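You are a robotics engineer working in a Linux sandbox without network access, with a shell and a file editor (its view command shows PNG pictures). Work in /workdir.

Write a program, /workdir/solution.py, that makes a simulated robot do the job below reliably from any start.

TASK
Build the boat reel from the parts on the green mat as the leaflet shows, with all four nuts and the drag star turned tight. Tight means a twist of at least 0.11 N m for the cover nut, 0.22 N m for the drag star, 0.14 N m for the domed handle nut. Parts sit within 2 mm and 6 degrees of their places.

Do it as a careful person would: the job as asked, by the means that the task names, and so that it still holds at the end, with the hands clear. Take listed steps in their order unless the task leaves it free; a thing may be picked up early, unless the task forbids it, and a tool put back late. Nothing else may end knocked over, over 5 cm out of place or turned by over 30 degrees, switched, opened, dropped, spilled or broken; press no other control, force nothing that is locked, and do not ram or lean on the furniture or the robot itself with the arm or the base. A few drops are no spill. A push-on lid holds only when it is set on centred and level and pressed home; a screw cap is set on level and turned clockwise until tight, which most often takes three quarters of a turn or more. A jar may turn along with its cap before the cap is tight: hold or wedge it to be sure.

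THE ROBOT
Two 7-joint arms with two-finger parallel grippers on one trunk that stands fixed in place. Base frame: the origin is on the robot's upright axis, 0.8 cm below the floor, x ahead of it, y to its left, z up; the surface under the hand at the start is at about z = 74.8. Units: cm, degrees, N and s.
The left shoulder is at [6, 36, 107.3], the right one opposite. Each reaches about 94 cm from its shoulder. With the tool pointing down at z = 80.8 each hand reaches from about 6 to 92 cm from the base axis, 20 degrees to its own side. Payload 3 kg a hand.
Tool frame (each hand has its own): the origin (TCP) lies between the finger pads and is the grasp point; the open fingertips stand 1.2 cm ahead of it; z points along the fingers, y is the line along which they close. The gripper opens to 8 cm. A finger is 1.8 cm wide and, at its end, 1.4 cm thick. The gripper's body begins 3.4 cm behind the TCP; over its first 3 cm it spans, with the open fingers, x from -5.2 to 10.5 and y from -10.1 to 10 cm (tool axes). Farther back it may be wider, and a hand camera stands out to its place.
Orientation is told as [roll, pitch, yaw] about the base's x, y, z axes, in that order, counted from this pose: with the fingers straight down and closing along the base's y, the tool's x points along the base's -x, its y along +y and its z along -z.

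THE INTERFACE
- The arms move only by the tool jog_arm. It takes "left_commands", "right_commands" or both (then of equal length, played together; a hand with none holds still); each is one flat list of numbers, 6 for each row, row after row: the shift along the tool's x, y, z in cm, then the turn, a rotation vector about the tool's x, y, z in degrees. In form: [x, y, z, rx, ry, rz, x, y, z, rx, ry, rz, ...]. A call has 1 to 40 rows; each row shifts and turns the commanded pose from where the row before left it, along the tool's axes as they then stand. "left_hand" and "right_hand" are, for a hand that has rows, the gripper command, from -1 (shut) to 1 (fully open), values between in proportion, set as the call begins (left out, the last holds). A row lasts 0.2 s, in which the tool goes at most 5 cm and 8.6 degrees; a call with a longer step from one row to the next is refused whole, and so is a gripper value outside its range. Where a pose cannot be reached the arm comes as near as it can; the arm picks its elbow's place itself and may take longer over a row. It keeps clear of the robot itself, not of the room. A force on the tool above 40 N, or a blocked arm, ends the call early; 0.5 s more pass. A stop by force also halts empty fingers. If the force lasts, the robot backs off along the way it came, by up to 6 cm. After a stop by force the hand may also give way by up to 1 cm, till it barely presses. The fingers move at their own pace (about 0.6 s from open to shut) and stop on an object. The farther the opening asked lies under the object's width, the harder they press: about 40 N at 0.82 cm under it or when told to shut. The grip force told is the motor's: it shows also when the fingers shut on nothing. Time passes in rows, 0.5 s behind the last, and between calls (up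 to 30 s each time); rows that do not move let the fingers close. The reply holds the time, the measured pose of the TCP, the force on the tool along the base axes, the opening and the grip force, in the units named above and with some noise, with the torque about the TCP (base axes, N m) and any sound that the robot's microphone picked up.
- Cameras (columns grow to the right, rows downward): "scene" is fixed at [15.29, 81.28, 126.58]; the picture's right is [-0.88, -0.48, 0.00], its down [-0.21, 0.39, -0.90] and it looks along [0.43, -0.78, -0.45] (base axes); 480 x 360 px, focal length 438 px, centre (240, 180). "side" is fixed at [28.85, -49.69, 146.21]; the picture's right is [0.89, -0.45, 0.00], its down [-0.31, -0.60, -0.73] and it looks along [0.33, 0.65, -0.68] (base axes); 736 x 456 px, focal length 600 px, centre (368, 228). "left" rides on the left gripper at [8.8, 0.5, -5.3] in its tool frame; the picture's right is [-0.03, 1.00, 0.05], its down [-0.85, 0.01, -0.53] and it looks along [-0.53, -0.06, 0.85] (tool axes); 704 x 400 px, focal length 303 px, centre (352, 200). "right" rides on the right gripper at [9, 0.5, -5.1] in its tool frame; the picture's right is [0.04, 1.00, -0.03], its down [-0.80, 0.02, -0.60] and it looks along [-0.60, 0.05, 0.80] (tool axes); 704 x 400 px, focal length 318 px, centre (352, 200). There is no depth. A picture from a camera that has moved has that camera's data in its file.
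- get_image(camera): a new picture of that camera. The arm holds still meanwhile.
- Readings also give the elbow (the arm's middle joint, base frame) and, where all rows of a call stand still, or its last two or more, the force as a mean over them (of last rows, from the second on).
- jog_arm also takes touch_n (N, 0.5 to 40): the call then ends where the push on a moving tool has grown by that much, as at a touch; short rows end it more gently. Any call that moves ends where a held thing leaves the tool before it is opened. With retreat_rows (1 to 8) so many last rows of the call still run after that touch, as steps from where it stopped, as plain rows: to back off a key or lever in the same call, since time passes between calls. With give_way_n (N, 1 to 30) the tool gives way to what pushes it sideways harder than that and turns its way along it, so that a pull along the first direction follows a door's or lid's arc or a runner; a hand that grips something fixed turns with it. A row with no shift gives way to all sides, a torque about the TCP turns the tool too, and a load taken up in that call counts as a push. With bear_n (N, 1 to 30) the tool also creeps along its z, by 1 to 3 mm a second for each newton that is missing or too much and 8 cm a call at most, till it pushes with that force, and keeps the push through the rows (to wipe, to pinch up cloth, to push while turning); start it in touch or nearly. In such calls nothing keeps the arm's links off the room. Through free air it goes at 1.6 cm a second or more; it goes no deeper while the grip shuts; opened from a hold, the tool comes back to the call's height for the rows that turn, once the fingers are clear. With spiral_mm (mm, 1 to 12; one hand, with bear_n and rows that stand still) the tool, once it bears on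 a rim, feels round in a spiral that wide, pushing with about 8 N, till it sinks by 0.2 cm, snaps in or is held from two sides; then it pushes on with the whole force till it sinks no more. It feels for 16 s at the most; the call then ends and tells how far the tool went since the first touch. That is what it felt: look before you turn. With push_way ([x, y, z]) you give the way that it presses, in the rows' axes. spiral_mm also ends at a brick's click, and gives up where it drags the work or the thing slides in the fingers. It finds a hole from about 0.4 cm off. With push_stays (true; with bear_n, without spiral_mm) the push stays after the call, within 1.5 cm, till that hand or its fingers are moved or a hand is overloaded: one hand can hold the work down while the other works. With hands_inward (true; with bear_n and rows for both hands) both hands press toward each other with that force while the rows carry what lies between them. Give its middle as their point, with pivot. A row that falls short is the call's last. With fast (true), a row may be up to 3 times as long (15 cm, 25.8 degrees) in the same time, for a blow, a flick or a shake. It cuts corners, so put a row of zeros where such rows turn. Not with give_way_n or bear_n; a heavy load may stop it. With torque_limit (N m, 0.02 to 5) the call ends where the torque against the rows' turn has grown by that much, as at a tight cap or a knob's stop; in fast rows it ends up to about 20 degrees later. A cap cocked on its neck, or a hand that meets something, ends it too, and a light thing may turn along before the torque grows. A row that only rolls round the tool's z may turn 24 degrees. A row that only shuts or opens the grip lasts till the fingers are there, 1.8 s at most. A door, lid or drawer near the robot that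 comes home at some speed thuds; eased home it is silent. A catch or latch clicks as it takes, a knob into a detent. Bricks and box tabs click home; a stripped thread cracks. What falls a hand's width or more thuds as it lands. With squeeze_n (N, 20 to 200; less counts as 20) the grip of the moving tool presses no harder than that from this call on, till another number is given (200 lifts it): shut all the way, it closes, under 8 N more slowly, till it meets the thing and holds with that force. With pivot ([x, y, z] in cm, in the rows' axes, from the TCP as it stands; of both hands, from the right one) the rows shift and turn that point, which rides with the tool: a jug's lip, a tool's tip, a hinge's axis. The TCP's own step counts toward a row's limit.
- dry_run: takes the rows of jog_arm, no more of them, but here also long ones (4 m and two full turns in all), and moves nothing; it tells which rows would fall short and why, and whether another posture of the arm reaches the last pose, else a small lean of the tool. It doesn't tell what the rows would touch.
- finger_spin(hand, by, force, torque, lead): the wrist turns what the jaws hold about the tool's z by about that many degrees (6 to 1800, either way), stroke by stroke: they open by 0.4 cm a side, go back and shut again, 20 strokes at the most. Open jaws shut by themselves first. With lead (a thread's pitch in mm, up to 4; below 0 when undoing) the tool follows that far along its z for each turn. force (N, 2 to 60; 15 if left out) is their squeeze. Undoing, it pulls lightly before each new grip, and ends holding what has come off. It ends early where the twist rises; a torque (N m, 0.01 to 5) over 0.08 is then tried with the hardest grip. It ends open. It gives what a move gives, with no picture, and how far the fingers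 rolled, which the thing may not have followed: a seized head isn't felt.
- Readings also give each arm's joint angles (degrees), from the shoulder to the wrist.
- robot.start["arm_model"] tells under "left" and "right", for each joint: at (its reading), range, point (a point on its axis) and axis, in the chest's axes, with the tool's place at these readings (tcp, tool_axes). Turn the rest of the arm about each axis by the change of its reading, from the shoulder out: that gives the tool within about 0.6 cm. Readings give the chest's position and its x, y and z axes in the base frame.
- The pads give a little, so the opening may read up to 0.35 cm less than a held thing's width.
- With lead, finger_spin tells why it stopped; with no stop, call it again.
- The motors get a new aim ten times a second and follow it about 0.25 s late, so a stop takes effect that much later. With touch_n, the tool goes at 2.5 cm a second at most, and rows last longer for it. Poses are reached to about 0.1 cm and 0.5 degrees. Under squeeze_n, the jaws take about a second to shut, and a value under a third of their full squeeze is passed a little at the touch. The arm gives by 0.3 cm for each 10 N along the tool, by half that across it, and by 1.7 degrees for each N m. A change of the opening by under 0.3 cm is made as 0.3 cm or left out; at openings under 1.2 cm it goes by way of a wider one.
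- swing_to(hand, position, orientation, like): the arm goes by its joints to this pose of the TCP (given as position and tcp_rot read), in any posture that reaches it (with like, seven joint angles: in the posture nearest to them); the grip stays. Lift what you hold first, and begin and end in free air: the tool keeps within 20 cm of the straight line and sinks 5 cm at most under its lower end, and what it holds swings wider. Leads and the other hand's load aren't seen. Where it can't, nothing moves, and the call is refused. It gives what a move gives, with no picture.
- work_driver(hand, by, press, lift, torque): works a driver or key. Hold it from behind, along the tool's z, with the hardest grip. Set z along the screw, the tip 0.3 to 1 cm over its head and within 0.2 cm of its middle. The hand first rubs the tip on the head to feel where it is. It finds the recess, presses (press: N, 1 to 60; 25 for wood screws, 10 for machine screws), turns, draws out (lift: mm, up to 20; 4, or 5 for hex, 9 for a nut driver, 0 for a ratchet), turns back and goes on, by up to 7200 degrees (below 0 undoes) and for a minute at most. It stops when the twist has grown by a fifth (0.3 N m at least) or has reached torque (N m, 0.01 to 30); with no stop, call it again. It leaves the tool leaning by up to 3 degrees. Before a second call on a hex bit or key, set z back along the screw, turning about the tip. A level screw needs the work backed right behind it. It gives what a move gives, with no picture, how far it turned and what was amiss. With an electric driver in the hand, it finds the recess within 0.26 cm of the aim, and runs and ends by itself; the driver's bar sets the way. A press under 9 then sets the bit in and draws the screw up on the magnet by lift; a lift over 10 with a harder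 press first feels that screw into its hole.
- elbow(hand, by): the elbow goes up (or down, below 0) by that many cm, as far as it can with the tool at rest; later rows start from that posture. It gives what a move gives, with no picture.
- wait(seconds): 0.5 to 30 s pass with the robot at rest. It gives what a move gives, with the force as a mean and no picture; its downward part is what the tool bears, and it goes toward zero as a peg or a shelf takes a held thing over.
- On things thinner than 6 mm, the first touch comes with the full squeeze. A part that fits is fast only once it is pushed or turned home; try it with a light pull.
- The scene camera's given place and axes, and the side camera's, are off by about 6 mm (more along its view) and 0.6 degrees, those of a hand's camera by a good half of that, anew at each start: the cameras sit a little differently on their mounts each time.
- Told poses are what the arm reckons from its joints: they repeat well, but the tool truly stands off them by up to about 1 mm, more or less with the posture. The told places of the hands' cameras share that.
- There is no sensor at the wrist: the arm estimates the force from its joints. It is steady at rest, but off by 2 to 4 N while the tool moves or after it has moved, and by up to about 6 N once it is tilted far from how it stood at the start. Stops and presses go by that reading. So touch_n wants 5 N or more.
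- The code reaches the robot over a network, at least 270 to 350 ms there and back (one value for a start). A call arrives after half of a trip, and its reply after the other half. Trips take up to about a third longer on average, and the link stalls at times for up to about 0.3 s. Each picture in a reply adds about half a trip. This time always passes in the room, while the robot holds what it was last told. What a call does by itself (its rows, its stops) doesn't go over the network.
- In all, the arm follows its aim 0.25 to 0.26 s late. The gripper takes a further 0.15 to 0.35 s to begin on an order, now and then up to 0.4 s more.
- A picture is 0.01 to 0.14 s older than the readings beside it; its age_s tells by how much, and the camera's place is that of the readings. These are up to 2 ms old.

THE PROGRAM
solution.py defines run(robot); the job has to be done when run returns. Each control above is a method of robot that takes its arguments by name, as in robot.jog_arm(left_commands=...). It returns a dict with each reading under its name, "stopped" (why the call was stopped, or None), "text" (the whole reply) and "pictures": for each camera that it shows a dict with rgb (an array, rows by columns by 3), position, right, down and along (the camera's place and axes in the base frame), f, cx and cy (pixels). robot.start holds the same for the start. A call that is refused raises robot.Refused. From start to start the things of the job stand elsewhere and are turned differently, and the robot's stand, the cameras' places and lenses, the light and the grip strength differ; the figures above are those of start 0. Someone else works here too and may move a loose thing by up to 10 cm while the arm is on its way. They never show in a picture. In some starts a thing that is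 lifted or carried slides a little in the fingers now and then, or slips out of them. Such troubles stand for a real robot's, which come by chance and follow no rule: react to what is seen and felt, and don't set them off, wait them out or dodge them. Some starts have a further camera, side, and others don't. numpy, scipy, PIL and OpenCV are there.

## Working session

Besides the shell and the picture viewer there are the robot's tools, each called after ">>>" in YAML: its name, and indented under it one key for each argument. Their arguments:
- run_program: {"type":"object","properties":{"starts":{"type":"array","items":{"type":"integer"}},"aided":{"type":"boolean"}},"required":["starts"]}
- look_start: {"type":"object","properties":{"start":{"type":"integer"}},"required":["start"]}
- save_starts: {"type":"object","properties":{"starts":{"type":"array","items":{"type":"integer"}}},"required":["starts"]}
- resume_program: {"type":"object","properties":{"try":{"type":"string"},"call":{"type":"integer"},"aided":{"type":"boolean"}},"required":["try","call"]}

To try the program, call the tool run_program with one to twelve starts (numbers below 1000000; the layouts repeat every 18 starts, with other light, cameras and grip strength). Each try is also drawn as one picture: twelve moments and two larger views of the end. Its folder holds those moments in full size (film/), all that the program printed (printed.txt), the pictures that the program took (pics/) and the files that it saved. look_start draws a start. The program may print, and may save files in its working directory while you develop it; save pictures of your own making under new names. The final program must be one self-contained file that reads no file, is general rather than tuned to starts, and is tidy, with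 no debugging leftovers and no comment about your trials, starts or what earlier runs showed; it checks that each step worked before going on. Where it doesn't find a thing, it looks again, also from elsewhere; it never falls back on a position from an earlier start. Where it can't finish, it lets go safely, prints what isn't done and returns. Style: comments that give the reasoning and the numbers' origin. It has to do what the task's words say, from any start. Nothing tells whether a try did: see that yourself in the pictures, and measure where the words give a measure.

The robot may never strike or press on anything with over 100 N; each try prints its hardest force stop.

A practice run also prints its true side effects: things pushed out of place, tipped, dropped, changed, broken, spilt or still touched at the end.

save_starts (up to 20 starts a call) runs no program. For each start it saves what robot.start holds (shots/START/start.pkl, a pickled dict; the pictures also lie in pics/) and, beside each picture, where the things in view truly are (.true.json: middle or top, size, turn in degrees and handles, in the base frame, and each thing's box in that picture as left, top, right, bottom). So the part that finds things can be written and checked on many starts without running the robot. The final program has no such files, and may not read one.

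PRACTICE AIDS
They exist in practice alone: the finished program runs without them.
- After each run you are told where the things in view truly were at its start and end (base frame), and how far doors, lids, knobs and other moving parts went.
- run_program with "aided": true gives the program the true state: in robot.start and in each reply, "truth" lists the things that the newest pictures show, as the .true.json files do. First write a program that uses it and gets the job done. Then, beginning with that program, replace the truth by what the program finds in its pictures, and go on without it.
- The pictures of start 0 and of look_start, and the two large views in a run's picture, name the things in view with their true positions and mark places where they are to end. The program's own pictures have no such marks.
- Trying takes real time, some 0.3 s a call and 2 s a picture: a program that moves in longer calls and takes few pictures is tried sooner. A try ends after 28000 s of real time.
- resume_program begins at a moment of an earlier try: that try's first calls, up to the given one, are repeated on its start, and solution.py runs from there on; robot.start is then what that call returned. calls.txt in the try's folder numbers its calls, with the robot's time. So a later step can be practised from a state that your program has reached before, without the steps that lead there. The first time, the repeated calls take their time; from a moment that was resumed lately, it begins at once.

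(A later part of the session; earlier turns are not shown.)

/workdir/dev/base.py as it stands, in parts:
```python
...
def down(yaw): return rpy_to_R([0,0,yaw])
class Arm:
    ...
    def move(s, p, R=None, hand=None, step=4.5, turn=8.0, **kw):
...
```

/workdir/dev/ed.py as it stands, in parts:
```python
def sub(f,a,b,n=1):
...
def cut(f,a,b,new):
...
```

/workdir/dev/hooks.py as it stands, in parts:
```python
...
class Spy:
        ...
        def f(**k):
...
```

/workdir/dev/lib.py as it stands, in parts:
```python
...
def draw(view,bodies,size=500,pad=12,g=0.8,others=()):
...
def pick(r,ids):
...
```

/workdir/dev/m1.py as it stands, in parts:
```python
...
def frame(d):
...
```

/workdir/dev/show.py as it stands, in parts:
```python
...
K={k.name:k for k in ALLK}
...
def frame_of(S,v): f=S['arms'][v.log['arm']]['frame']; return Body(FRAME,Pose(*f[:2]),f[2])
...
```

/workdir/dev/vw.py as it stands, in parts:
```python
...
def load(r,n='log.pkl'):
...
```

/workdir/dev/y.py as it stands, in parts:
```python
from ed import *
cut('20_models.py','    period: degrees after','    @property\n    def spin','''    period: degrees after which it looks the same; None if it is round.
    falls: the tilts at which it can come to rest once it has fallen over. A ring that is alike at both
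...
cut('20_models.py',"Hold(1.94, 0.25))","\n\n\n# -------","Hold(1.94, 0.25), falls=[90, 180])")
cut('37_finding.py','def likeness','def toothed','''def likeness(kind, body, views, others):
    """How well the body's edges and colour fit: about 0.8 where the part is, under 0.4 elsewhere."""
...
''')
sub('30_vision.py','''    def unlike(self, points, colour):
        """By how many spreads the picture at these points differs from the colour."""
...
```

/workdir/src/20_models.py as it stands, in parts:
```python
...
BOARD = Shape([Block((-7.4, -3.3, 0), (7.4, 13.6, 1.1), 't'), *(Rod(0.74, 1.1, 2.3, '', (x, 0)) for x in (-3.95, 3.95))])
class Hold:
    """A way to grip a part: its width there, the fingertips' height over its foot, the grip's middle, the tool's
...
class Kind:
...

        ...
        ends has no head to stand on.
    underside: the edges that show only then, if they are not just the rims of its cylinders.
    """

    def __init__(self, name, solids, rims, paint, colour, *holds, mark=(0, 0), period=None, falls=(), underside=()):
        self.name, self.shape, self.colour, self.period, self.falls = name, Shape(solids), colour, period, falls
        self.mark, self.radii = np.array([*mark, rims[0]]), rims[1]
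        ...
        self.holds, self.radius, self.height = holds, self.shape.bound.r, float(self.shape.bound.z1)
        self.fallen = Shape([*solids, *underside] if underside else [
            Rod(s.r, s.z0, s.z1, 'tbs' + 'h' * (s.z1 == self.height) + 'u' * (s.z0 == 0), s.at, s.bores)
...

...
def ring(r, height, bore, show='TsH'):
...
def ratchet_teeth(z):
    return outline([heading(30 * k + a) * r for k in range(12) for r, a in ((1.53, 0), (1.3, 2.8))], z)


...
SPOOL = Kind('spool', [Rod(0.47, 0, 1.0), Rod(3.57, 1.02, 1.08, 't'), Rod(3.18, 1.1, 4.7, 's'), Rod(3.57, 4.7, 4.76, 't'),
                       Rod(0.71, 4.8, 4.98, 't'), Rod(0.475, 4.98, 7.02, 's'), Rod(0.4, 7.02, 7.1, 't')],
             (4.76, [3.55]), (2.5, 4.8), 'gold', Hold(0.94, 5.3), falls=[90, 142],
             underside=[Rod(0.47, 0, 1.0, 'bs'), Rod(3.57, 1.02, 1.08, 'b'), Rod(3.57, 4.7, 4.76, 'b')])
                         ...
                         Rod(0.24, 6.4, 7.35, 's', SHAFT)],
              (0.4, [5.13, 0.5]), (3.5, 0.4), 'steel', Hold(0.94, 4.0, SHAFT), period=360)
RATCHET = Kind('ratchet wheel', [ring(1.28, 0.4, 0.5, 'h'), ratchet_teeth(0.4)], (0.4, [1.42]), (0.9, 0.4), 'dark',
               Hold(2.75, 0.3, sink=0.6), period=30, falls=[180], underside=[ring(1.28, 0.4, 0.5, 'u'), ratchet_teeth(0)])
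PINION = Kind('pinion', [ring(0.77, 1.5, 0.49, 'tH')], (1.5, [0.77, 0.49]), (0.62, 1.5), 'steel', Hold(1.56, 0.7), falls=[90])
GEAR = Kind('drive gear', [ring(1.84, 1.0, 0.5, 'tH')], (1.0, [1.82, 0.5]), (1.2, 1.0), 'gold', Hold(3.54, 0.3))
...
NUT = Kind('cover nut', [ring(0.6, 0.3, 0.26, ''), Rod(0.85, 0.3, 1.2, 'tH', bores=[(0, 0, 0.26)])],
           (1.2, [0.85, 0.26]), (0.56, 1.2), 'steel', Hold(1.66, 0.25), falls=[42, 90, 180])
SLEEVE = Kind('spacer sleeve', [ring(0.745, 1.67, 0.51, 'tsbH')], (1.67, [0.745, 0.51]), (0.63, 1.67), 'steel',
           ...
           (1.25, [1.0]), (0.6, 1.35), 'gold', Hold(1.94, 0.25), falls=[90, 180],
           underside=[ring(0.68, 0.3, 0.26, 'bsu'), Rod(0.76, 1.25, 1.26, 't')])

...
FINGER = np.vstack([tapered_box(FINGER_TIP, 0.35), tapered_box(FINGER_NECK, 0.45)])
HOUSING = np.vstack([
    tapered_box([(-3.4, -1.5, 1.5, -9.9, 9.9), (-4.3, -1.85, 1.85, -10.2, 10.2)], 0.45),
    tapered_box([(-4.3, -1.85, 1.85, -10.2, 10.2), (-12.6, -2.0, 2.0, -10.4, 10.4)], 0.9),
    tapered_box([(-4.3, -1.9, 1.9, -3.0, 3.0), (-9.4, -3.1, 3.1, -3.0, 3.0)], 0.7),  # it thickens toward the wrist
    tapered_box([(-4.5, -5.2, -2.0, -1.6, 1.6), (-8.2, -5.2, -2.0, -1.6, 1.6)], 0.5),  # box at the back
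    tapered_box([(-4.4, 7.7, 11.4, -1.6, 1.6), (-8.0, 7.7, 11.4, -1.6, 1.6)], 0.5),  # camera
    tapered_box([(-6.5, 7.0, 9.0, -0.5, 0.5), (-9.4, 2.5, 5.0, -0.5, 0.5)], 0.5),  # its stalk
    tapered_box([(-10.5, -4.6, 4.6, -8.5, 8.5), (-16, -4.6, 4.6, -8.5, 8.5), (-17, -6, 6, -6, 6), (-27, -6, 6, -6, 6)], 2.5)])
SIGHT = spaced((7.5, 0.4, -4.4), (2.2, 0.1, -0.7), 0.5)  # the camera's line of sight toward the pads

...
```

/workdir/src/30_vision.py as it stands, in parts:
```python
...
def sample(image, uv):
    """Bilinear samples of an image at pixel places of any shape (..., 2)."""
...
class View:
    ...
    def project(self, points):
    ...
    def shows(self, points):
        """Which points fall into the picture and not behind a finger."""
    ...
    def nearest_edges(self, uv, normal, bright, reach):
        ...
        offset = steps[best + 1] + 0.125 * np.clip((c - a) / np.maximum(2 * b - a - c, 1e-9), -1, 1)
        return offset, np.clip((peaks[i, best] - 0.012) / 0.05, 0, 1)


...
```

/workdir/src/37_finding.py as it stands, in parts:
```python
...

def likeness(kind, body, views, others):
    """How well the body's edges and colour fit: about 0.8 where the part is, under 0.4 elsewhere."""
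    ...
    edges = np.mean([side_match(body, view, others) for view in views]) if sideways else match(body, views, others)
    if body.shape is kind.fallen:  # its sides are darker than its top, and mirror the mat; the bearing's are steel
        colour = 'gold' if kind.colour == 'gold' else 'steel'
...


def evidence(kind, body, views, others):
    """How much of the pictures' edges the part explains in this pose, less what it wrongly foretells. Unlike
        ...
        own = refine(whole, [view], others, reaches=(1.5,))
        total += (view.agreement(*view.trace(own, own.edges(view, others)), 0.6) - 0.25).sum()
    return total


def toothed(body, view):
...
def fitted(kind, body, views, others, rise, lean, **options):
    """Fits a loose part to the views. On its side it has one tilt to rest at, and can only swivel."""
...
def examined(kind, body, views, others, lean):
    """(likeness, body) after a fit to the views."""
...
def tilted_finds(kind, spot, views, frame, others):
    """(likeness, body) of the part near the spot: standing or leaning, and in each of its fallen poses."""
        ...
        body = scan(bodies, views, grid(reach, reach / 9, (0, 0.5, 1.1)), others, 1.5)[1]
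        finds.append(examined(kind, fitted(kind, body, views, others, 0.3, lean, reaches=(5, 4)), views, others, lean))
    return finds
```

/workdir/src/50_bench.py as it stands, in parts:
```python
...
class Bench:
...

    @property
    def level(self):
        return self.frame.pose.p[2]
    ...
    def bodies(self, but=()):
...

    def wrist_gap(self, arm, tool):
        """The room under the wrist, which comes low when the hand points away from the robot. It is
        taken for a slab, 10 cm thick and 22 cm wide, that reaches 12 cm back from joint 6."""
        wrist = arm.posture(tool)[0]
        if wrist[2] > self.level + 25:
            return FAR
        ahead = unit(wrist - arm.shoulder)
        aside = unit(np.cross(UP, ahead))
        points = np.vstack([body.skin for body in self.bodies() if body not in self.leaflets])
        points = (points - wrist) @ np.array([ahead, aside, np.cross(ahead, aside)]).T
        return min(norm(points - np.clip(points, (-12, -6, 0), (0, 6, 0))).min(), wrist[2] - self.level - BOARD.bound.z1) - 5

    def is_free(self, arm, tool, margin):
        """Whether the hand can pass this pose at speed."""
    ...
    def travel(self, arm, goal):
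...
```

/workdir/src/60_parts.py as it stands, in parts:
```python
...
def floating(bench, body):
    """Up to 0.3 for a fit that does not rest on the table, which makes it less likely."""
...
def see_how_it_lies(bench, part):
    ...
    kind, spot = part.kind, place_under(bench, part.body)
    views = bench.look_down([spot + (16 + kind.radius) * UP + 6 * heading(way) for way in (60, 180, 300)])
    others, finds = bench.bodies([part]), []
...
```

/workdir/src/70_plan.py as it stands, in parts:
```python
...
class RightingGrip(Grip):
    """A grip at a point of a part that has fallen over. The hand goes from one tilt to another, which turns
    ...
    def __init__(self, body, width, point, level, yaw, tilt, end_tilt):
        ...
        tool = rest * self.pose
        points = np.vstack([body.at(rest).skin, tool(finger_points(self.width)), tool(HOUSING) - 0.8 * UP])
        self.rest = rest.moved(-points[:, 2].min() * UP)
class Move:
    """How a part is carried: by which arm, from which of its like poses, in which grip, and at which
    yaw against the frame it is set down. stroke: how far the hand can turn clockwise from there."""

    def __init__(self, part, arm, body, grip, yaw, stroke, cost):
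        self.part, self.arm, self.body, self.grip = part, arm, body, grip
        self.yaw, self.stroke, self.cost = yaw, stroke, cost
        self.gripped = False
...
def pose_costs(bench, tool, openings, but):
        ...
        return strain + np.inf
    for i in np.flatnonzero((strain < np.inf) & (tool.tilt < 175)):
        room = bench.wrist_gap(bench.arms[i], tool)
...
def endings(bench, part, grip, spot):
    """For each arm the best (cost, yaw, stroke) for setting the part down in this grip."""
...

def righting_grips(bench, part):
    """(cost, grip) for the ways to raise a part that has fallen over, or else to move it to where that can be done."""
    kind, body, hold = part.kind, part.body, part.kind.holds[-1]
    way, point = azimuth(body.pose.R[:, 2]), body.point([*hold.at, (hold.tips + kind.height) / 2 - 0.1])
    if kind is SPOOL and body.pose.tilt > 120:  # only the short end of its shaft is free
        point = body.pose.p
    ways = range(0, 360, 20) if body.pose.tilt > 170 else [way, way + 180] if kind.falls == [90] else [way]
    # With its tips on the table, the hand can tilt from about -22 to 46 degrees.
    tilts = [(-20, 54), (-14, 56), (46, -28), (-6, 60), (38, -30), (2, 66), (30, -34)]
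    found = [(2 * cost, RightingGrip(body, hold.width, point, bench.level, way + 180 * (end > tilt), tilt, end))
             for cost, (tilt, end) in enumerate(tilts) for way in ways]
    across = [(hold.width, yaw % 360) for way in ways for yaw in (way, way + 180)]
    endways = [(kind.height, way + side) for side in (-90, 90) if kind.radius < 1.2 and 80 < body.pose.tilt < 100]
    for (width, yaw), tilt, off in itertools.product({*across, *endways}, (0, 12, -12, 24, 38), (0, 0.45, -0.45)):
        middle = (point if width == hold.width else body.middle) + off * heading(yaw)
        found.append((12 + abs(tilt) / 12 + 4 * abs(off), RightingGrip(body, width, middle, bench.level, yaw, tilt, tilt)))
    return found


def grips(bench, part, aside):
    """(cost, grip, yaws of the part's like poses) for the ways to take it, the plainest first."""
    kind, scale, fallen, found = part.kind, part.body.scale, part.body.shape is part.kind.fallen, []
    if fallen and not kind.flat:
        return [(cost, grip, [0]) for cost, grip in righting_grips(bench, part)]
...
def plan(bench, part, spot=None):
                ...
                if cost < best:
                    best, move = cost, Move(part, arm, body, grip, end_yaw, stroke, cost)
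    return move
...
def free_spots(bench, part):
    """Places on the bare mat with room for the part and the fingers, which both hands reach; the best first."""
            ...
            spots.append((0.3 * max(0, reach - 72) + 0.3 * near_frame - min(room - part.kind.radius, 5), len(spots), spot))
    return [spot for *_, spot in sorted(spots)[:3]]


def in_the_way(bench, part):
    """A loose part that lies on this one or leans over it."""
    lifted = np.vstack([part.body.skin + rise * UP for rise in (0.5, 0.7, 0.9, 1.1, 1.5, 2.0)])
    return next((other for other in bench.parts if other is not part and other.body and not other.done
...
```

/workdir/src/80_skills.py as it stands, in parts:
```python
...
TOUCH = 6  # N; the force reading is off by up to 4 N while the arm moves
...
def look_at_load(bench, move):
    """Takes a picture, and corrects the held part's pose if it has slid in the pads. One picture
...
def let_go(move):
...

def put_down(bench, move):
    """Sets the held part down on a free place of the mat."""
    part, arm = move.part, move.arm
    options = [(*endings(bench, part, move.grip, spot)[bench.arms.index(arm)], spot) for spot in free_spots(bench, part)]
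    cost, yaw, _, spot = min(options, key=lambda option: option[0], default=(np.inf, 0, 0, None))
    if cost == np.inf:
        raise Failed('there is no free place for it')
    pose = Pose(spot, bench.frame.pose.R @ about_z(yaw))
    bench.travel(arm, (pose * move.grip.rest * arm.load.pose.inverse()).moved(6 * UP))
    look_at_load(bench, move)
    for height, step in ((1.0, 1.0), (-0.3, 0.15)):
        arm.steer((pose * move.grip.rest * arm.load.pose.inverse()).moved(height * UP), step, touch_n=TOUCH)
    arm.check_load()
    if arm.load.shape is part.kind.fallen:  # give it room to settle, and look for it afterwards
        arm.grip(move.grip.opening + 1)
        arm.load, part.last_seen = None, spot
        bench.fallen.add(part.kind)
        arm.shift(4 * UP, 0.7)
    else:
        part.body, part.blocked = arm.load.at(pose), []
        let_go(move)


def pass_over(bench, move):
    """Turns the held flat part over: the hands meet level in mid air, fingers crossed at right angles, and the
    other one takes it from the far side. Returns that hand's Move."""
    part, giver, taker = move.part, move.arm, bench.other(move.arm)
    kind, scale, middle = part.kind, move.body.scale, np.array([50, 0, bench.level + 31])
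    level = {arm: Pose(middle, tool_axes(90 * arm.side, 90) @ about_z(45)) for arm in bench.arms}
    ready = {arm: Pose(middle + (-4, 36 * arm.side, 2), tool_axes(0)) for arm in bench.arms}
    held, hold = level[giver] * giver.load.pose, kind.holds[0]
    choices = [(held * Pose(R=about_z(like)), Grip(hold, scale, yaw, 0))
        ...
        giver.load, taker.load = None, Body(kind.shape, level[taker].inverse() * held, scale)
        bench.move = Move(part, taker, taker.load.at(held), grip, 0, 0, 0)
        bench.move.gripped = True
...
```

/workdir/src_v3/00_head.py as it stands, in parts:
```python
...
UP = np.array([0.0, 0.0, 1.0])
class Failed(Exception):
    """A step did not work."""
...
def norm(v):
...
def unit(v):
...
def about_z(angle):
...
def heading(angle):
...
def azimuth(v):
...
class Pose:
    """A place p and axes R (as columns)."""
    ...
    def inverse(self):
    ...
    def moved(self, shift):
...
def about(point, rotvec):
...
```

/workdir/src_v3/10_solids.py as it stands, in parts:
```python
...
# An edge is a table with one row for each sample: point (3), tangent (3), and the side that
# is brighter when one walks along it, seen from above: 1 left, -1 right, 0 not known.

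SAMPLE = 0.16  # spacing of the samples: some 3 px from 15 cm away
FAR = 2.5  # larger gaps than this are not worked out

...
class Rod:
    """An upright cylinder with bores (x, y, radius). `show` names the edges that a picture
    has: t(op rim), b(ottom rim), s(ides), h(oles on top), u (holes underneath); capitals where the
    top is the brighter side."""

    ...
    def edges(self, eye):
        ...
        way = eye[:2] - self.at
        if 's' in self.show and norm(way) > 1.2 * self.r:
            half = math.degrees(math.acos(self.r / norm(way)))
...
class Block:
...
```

View /workdir/v/a.png

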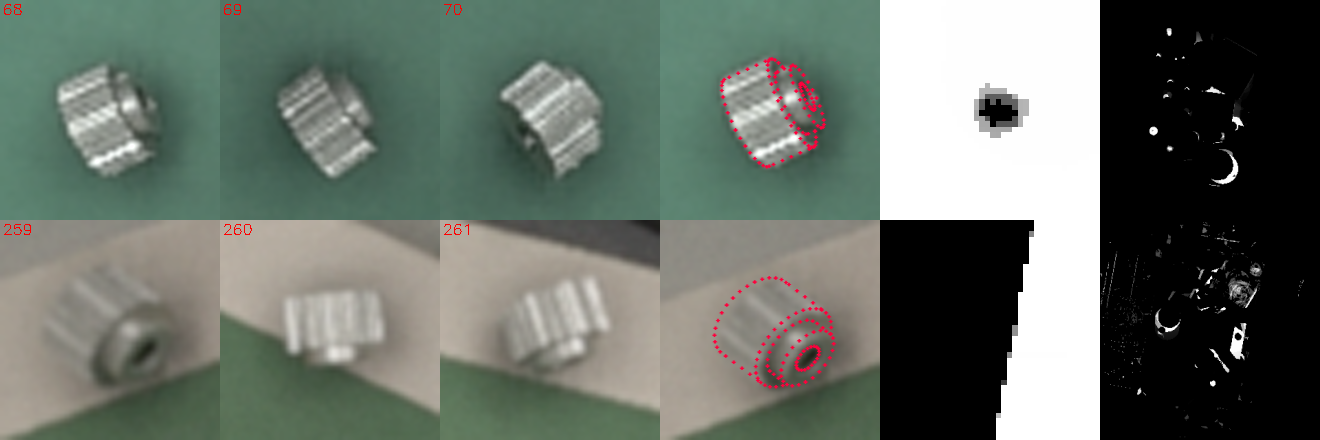

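```bash
cd /workdir/dev; cat > t1.py <<'E'
from ed import *
sub('10_solids.py',"""seen from above: 1 left, -1 right, 0 not known.
""","""seen from above: 1 left, -1 right, 0 not known, or RIB.
""")
sub('10_solids.py',"FAR = 2.5 ","RIB = 2  # one of many fine ribs: a picture tells which way they run, but not which is which\nFAR = 2.5 ")
sub('10_solids.py',"""s(ides), h(oles on top), u (holes underneath); capitals where the
    top is the brighter side.""","""s(ides), r(ibs), h(oles on top), u (holes underneath); capitals
    where the top is the brighter side.""")
cut('10_solids.py',"        if 's' in self.show and norm(way)","        return out","""        lines = [(-1, 0), (1, 0)] * ('s' in self.show)
        if 'r' in self.show and norm(way) > abs(eye[2]):
            lines += [(share, RIB) for share in np.linspace(-0.5, 0.5, 6)]
        for share, mark in lines if norm(way) > 1.2 * self.r else ():
            x, y = self.at + self.r * heading(azimuth(way) + share * math.degrees(math.acos(self.r / norm(way))))[:2]
            out.append(line_edge((x, y, self.z0), (x, y, self.z1), mark))
""")
sub('30_vision.py',"return offset, np.clip((peaks[i, best] - 0.012) / 0.05, 0, 1)","return offset, np.clip((peaks[i, best] - 0.012) / 0.05, 0, 1) * (bright != RIB)")
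sub('20_models.py',"""    underside: the edges that show only then, if they are not just the rims of its cylinders.
""","""    underside: the edges that show only then, if they are not just the rims of its cylinders.
    ribs: (radius, lower and upper height) of a knurl or of teeth round its side.
""")
sub('20_models.py',"""mark=(0, 0), period=None, falls=(), underside=()):""","""mark=(0, 0), period=None,
                 falls=(), underside=(), ribs=None):""")
cut('20_models.py',"        self.fallen = Shape(","    @property\n    def flat","""        whole = [*solids, *underside] if underside else [
            Rod(s.r, s.z0, s.z1, 'tbs' + 'h' * (s.z1 == self.height) + 'u' * (s.z0 == 0), s.at, s.bores)
            if s.z1 - s.z0 > 0.25 or s.z0 == 0 else s for s in solids]
        self.fallen = Shape(whole + [Rod(*ribs, 'r')] if ribs else whole)

""")
sub('20_models.py',"'steel', Hold(1.56, 0.7), falls=[90])","'steel',\n              Hold(1.56, 0.7), falls=[90], ribs=(0.77, 0, 1.5))")
sub('20_models.py',"falls=[42, 90, 180])","falls=[42, 90, 180], ribs=(0.85, 0.3, 1.2))")
sub('20_models.py',"Rod(0.76, 1.25, 1.26, 't')])","Rod(0.76, 1.25, 1.26, 't')], ribs=(0.98, 0.3, 1.25))")
sub('37_finding.py',"""        finds.append(examined(kind, fitted(kind, body, views, others, 0.3, lean, reaches=(5, 4)), views, others, lean))
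    return finds""","""        rough = [fitted(kind, body, views, others, 0.3, lean, reaches=(5, 4))]
        if tilts == [90] and 180 in kind.falls:  # a nut on its side looks much the same from both ends
            rough.append(rough[0].at(about(rough[0].point([0, 0, 0.76]), 180 * UP) * rough[0].pose))
        finds += [examined(kind, body, views, others, lean) for body in rough]
    return finds""")

cut('70_plan.py',"def righting_grips","def grips(",'''def righting_grips(bench, part):
    """(cost, grip) for the ways to raise a part that has fallen over, or else to move it to where that can be done."""
    kind, body, hold, found = part.kind, part.body, part.kind.holds[-1], []
    way, on_head = azimuth(body.pose.R[:, 2]), body.pose.tilt > 120
    ways = range(0, 360, 20) if body.pose.tilt > 170 else [way, way + 180] if kind.falls == [90] else [way]
    height = 0 if kind is SPOOL and on_head else (hold.tips + kind.height) / 2 - 0.1  # then only its shaft's short end is free
    # Held 1.1 cm or more above its foot, a raised part meets the mat before the fingertips do; from a drop it would topple.
    point = body.point([*hold.at, height if on_head else max(height, 1.1)])
    for tilt, end in itertools.permutations((-23, -14, -4, 8, 20, 30, 39, 47), 2):  # at the ends, the hand is about to meet the table
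        short = abs(body.pose.tilt - 90 * on_head - abs(end - tilt))
        if short < (22 if on_head else 32):  # a part that leans by less than 40 degrees falls back on its foot
            found += [(short / 2 - 8, RightingGrip(body, hold.width, point, bench.level, way + 180 * (end > tilt), tilt, end))
                      for way in ways]
    point = body.point([*hold.at, height])
    across = [(hold.width, point, yaw) for yaw in (ways if len(ways) > 1 else (way, way + 180))]
    endways = [(kind.height, body.middle, way + side) for side in (-90, 90) if kind.radius < 1.2 and 80 < body.pose.tilt < 100]
    for (width, middle, yaw), tilt, off in itertools.product(across + endways, (0, 12, -12, 24, 38), (0, 0.45, -0.45)):
        grip = RightingGrip(body, width, middle + off * heading(yaw), bench.level, yaw, tilt, tilt)
        found.append((18 + abs(tilt) / 12 + 4 * abs(off), grip))
    return sorted(found, key=lambda f: f[0])


''')
sub('70_plan.py',"tool(HOUSING) - 0.8 * UP])","tool(HOUSING) - 0.7 * UP])")
sub('20_models.py',"""    tapered_box([(-6.5, 7.0, 9.0, -0.5, 0.5), (-9.4, 2.5, 5.0, -0.5, 0.5)], 0.5),  # its stalk
    tapered_box([(-10.5, -4.6, 4.6, -8.5, 8.5), (-16, -4.6, 4.6, -8.5, 8.5), (-17, -6, 6, -6, 6), (-27, -6, 6, -6, 6)], 2.5)])
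""","""    tapered_box([(-6.5, 7.0, 9.0, -0.5, 0.5), (-9.4, 2.5, 5.0, -0.5, 0.5)], 0.5),  # its stalk
    *(solid.surface(2.5) for solid in FLANGE)])
""")
sub('20_models.py',"HOUSING = np.vstack([","FLANGE = [Block((-4.6, -8.5, -16), (4.6, 8.5, -10.5)), Block((-6, -6, -27), (6, 6, -16))]  # the arm's last link\nHOUSING = np.vstack([")
cut('50_bench.py',"    def wrist_gap","    def is_free",'''    def wrist_gap(self, arm, tool):
        """The room round the arm's last link, and under the wrist, which comes low when the hand points away from
        the robot. That is taken for a slab, 10 cm thick and 22 cm wide, that reaches 12 cm back from joint 6."""
        wrist = arm.posture(tool)[0]
        ahead = unit(wrist - arm.shoulder)
        aside = unit(np.cross(UP, ahead))
        points = np.vstack([body.skin for body in self.bodies() if body not in self.leaflets])
        flange = min(solid.distance(tool.inverse()(points[points[:, 2] > self.level + 2.5])).min() for solid in FLANGE)
        points = (points - wrist) @ np.array([ahead, aside, np.cross(ahead, aside)]).T
        slab = min(norm(points - np.clip(points, (-12, -6, 0), (0, 6, 0))).min(), wrist[2] - self.level - BOARD.bound.z1) - 5
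        return min(flange + 0.5, slab)

''')
sub('70_plan.py',"np.flatnonzero((strain < np.inf) & (tool.tilt < 175))","np.flatnonzero((strain < np.inf) & (tool.tilt < 175 or tool.p[2] < bench.level + 7))")
cut('70_plan.py',"    return [spot for *_, spot in sorted(spots)[:3]]","\n\ndef in_the_way","""    best = []
    for *_, spot in sorted(spots):
        if len(best) < 4 and all(norm(spot - other) > 3.5 for other in best):
            best.append(spot)
    return best
""")
cut('80_skills.py',"def put_down","def pass_over",'''def put_down(bench, move):
    """Sets the held part down on a free place of the mat."""
    part, arm, options = move.part, move.arm, []
    for spot in free_spots(bench, part) + [move.spot] * (move.spot is not None):
        cost, yaw, _ = endings(bench, part, move.grip, spot)[bench.arms.index(arm)]
        options.append((cost + 0.05 * norm(spot - arm.pose.p) + 20 * sum(norm(spot - old.p) < 4 for old in part.blocked), yaw, spot))
    cost, yaw, spot = min(options, key=lambda option: option[0], default=(np.inf, 0, None))
    if cost == np.inf:
        raise Failed('there is no free place for it')
    pose = Pose(spot, bench.frame.pose.R @ about_z(yaw)) * move.grip.rest
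    bench.travel(arm, (pose * arm.load.pose.inverse()).moved(6 * UP))
    look_at_load(bench, move)
    goal = pose * arm.load.pose.inverse()
    for height, step in ((1.0, 1.0), (-0.3, 0.15)):
        arm.steer(goal.moved(height * UP), step, touch_n=TOUCH)
        if arm.pose.p[2] > goal.p[2] + 1.5:
            arm.shift(4 * UP, 1.0)
            part.blocked.append(goal)
            raise Failed('the hand met something on the way down to the mat')
    arm.check_load()
    if arm.load.shape is part.kind.fallen:  # give it room to settle, and look for it afterwards
        arm.grip(move.grip.opening + 1)
        arm.load, part.last_seen = None, spot
        bench.fallen.add(part.kind)
        arm.shift(4 * UP, 0.7)
    else:
        part.body, part.blocked = arm.load.at(pose), []
        let_go(move)


''')
sub('70_plan.py','''yaw against the frame it is set down. stroke: how far the hand can turn clockwise from there."""

    def __init__(self, part, arm, body, grip, yaw, stroke, cost):
        self.part, self.arm, self.body, self.grip = part, arm, body, grip
        self.yaw, self.stroke, self.cost = yaw, stroke, cost''','''yaw against the frame it is set down, on its seat or on a spot of the mat. stroke: how far the hand can
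    turn clockwise from there."""

    def __init__(self, part, arm, body, grip, yaw=0, spot=None, stroke=0, cost=0):
        self.part, self.arm, self.body, self.grip = part, arm, body, grip
        self.yaw, self.spot, self.stroke, self.cost = yaw, spot, stroke, cost''')
sub('70_plan.py',"Move(part, arm, body, grip, end_yaw, stroke, cost)","Move(part, arm, body, grip, end_yaw, spot, stroke, cost)")
sub('80_skills.py',"taker.load.at(held), grip, 0, 0, 0)","taker.load.at(held), grip)")
sub('60_parts.py',"spot + (16 + kind.radius) * UP + 6 * heading(way)","spot + (15 + kind.radius) * UP + 7 * heading(way)")
E
python3 t1.py; python3 fal.py "[27,28,30]" | cut -c1-20; cat > t_fal.py <<'E'
from show import *
import time
C=pickle.load(open('/tmp/fal.pkl','rb'))
def go(c):
    r,ids,n,c,t=c; k=K[n]; V,S=pick(r,ids); f=frame_of(S,V[0]); t0=time.time()
    class B: level=f.pose.p[2]
    F=tilted_finds(k,np.array([c[0]+.3,c[1]-.3,f.pose.p[2]]),V,f,[f]); E=[evidence(k,b,V,[f])*max(s,0)**.3*(.95 if b.pose.tilt>10 else 1)*(1-.4*floating(B,b)) for s,b in F]
    if not F: return []
    b=F[int(np.argmax(E))][1]
    d=abs(b.pose.tilt-t); ok=(d<12 or (180 not in k.falls and d>168)) and norm((b.middle-c)[:2])<.5
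    if not ok or 20<t<160: print('ok ' if ok else 'BAD',r,ids[0],n[:8],int(t),*['t%d %.2f e%d;'%(b.pose.tilt,s,e) for (s,b),e in zip(F,E)],flush=True)
    v=max(V,key=lambda v:abs(unit(v.pose.p-b.pose.p)@b.pose.R[:,2]))
    return [draw(v,[b],150)] if 20<t<160 else []
from multiprocessing import Pool
cv2.setNumThreads(1)
with Pool(2) as p: R=p.map(go,[c for c in C if K[c[2]].falls and eval(sys.argv[1])],1)
sv('a',sum(R,[]),8)
E
python3 t_fal.py "c[2] in ('cover nut','handle nut','pinion')"
```

```text
154 [(60, 111, 'gear
ok  (28, 10) 56 cover nu 40 t0 0.60 e69; t42 0.71 e119; t89 0.27 e0; t89 0.23 e-11; t180 0.46 e60;
ok  (28, 10) 64 cover nu 90 t0 0.42 e42; t42 0.28 e0; t89 0.38 e49; t89 0.36 e52; t180 0.43 e48;
ok  (28, 14) 50 handle n 90 t0 0.52 e53; t89 0.42 e65; t89 0.43 e68; t180 0.36 e34;
ok  (28, 16) 48 pinion 90 t0 -0.06 e0; t89 0.55 e63;
BAD (28, 2) 58 cover nu 46 t0 -0.29 e0; t42 -0.01 e0; t89 0.02 e-15; t89 -0.04 e0; t180 -0.10 e0;
BAD (28, 23) 92 handle n 90 t0 0.53 e64; t89 0.41 e54; t89 0.36 e35; t180 0.43 e50;
ok  (28, 47) 66 cover nu 90 t0 0.34 e27; t42 0.38 e17; t89 0.34 e44; t89 0.25 e5; t180 0.35 e26;
ok  (28, 71) 36 pinion 90 t0 -0.01 e0; t89 0.55 e101;
ok  (30, 14) 57 cover nu 48 t0 0.49 e47; t41 0.73 e110; t89 0.19 e-12; t89 0.19 e-13; t180 0.35 e26;
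ok  (30, 14) 68 cover nu 90 t0 0.30 e18; t42 0.35 e10; t89 0.33 e27; t89 0.27 e10; t180 0.33 e23;
ok  (30, 14) 197 cover nu 90 t0 0.19 e1; t42 0.36 e13; t89 0.46 e70; t89 0.37 e41; t180 0.37 e34;
ok  (30, 16) 70 pinion 90 t0 -0.06 e0; t89 0.52 e79;
ok  (30, 16) 92 pinion 90 t0 -0.03 e0; t89 0.48 e73;
ok  (30, 16) 117 pinion 90 t0 -0.02 e0; t89 0.50 e66;
ok  (30, 16) 197 pinion 90 t0 0.10 e22; t89 0.49 e67;
ok  (30, 16) 175 pinion 90 t0 0.02 e6; t89 0.50 e70;
ok  (30, 18) 246 pinion 90 t0 -0.06 e0; t89 0.63 e95;
ok  (30, 18) 224 pinion 90 t0 -0.05 e0; t89 0.51 e79;
ok  (30, 18) 257 pinion 90 t0 -0.06 e0; t89 0.53 e87;
ok  (30, 2) 95 pinion 90 t0 -0.02 e0; t89 0.59 e90;
ok  (30, 23) 94 handle n 90 t0 0.48 e49; t89 0.43 e64; t89 0.37 e39; t180 0.45 e58;
BAD (30, 23) 116 handle n 90 t0 0.53 e64; t89 0.39 e42; t89 0.42 e53; t180 0.41 e40;
ok  (30, 55) 259 cover nu 90 t0 0.19 e-4; t42 0.26 e-1; t89 0.27 e18; t89 0.19 e-6; t180 0.22 e-5;
ok  (30, 71) 42 handle n 90 t0 0.53 e46; t89 0.38 e47; t89 0.41 e59; t180 0.39 e36;
ok  (30, 71) 64 handle n 90 t0 0.45 e29; t89 0.47 e81; t89 0.41 e52; t180 0.43 e51;
ok  (30, 71) 86 handle n 90 t0 0.40 e27; t89 0.45 e70; t89 0.38 e42; t180 0.40 e44;
ok  (30, 71) 108 handle n 90 t0 0.45 e37; t89 0.42 e65; t89 0.43 e70; t180 0.37 e32;
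```

View /workdir/v/a.png

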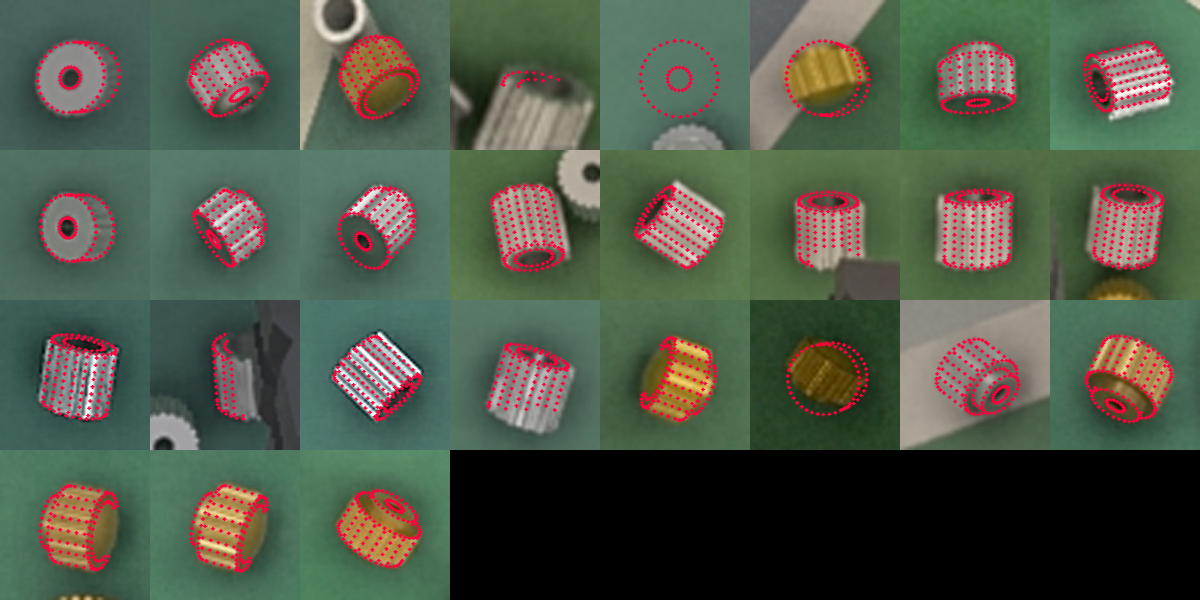

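```bash
cd /workdir/dev; cp ../src_v3/10_solids.py ../src/; cat > t1.py <<'E'
from ed import *
sub('30_vision.py'," * (bright != RIB)","")
cut('20_models.py',"        whole = [*solids","    @property\n    def flat","""        self.ribs = ribs
        self.fallen = Shape([*solids, *underside] if underside else [
            Rod(s.r, s.z0, s.z1, 'tbs' + 'h' * (s.z1 == self.height) + 'u' * (s.z0 == 0), s.at, s.bores)
            if s.z1 - s.z0 > 0.25 or s.z0 == 0 else s for s in solids])

""")
sub('20_models.py',"ribs=(0.77, 0, 1.5))","underside=[ring(0.87, 1.5, 0.49, 'bsu')], ribs=(0.87, 0, 1.5))")
sub('37_finding.py',"def likeness(",'''def ribbed(kind, body, view):
    """Near 1 if fine ribs run along the part's axis on the side that faces the camera; near 0 on a plain face."""
    (radius, low, high), eye = kind.ribs, body.local(view.pose.p)
    side = body.point([[heading(azimuth(eye) + angle) * radius + z * UP for angle in range(-48, 49, 4)]
                       for z in np.linspace(low + 0.15, high - 0.15, 7)])
    ripple = np.tanh(np.diff(sample(view.rgb, view.project(side)).mean(2), 2, axis=1) / 6)
    return (ripple.mean(0) ** 2).mean() / ((ripple ** 2).mean() + 0.1) * view.shows(side).mean()


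def likeness(''')
sub('37_finding.py',"""    if body.shape is kind.fallen:  # its sides""","""    if kind.ribs and 80 < body.pose.tilt < 100:  # the ribs blur its rims
        edges += 0.4 * np.mean([ribbed(kind, body, view) for view in views]) - 0.05
    if body.shape is kind.fallen:  # its sides""")
sub('37_finding.py',"""0.6) - 0.25).sum()
""","""0.6) - 0.25).sum()
        if kind.ribs and 80 < body.pose.tilt < 100:
            total += 30 * ribbed(kind, own, view)
""")
E
python3 t1.py; sed -i 's/if not ok or 20<t<160:/if 1:/' t_fal.py; python3 t_fal.py "c[2] in ('cover nut','handle nut','pinion')" | sed 's/ e[0-9-]*;/&/g' | awk '{k=($0~/ (0|180) t0/)?(n++%3==0||$1=="BAD"):1; if(k)print}'
```

```text
ok  (27, 70) 59 pinion 0 t0 0.78 e87; t89 0.47 e31;
ok  (28, 10) 49 handle n 0 t0 0.83 e123; t89 0.41 e11; t89 0.40 e14; t180 0.71 e108;
ok  (28, 10) 56 cover nu 40 t0 0.60 e65; t42 0.86 e146; t89 0.44 e33; t89 0.38 e16; t180 0.43 e55;
ok  (28, 10) 64 cover nu 90 t0 0.42 e39; t42 0.47 e38; t89 0.66 e117; t89 0.64 e117; t180 0.41 e46;
ok  (28, 16) 48 pinion 90 t0 -0.06 e0; t89 0.98 e114;
ok  (28, 14) 50 handle n 90 t0 0.52 e53; t89 0.64 e122; t89 0.67 e128; t180 0.36 e34;
BAD (28, 2) 58 cover nu 46 t0 -0.29 e0; t41 -0.03 e0; t89 0.04 e-2; t89 -0.01 e0; t180 -0.07 e0;
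ok  (28, 23) 92 handle n 90 t0 0.53 e64; t89 0.69 e124; t89 0.57 e91; t180 0.43 e50;
ok  (28, 3) 43 pinion 180 t0 0.76 e102; t89 0.42 e35;
ok  (28, 4) 43 cover nu 0 t0 0.88 e138; t42 0.66 e83; t89 0.44 e35; t89 0.36 e5; t180 0.53 e86;
ok  (28, 71) 36 pinion 90 t0 -0.01 e0; t89 0.97 e180;
ok  (28, 47) 66 cover nu 90 t0 0.34 e26; t42 0.43 e28; t89 0.57 e101; t89 0.46 e48; t180 0.33 e22;
ok  (28, 71) 106 handle n 0 t0 0.87 e129; t89 0.42 e32; t89 0.41 e27; t180 0.71 e95;
ok  (30, 14) 57 cover nu 48 t0 0.49 e43; t42 0.77 e117; t89 0.27 e13; t89 0.24 e9; t180 0.38 e34;
ok  (30, 14) 68 cover nu 90 t0 0.30 e16; t41 0.36 e15; t89 0.54 e77; t89 0.51 e59; t180 0.29 e12;
ok  (30, 14) 197 cover nu 90 t0 0.19 e1; t42 0.35 e12; t89 0.70 e127; t89 0.62 e95; t180 0.37 e33;
ok  (30, 16) 70 pinion 90 t0 -0.06 e0; t89 0.91 e160;
ok  (30, 16) 92 pinion 90 t0 -0.03 e0; t89 0.85 e152;
ok  (30, 16) 117 pinion 90 t0 -0.02 e0; t89 0.79 e116;
ok  (30, 16) 175 pinion 90 t0 0.02 e4; t89 0.86 e128;
ok  (30, 16) 197 pinion 90 t0 0.10 e21; t89 0.96 e154;
ok  (30, 18) 246 pinion 90 t0 -0.06 e0; t89 1.06 e154;
ok  (30, 18) 224 pinion 90 t0 -0.05 e0; t89 0.85 e147;
ok  (30, 18) 257 pinion 90 t0 -0.06 e0; t89 0.85 e126;
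ok  (30, 18) 279 pinion 180 t0 0.63 e76; t89 0.34 e11;
ok  (30, 2) 95 pinion 90 t0 -0.02 e0; t89 0.89 e127;
ok  (30, 2) 137 handle n 0 t0 0.82 e157; t89 0.45 e34; t89 0.35 e0; t180 0.58 e98;
ok  (30, 23) 94 handle n 90 t0 0.48 e49; t89 0.67 e126; t89 0.59 e96; t180 0.45 e58;
ok  (30, 23) 116 handle n 90 t0 0.53 e64; t89 0.65 e105; t89 0.69 e118; t180 0.41 e40;
ok  (30, 25) 59 pinion 0 t0 0.80 e125; t89 0.43 e33;
ok  (30, 3) 126 cover nu 0 t0 0.89 e112; t42 0.78 e83; t89 0.45 e32; t89 0.28 e8; t180 0.56 e67;
ok  (30, 55) 259 cover nu 90 t0 0.19 e-6; t42 0.21 e-8; t89 0.51 e71; t89 0.43 e35; t180 0.21 e-6;
ok  (30, 71) 42 handle n 90 t0 0.53 e46; t89 0.70 e123; t89 0.72 e136; t180 0.39 e36;
ok  (30, 71) 64 handle n 90 t0 0.45 e29; t89 0.71 e137; t89 0.60 e102; t180 0.43 e51;
ok  (30, 71) 86 handle n 90 t0 0.40 e27; t89 0.67 e130; t89 0.58 e98; t180 0.40 e44;
ok  (30, 71) 108 handle n 90 t0 0.45 e37; t89 0.71 e138; t89 0.74 e157; t180 0.37 e32;
ok  (30, 71) 130 handle n 180 t0 0.83 e134; t89 0.46 e34; t89 0.35 e12; t180 0.77 e169;
```

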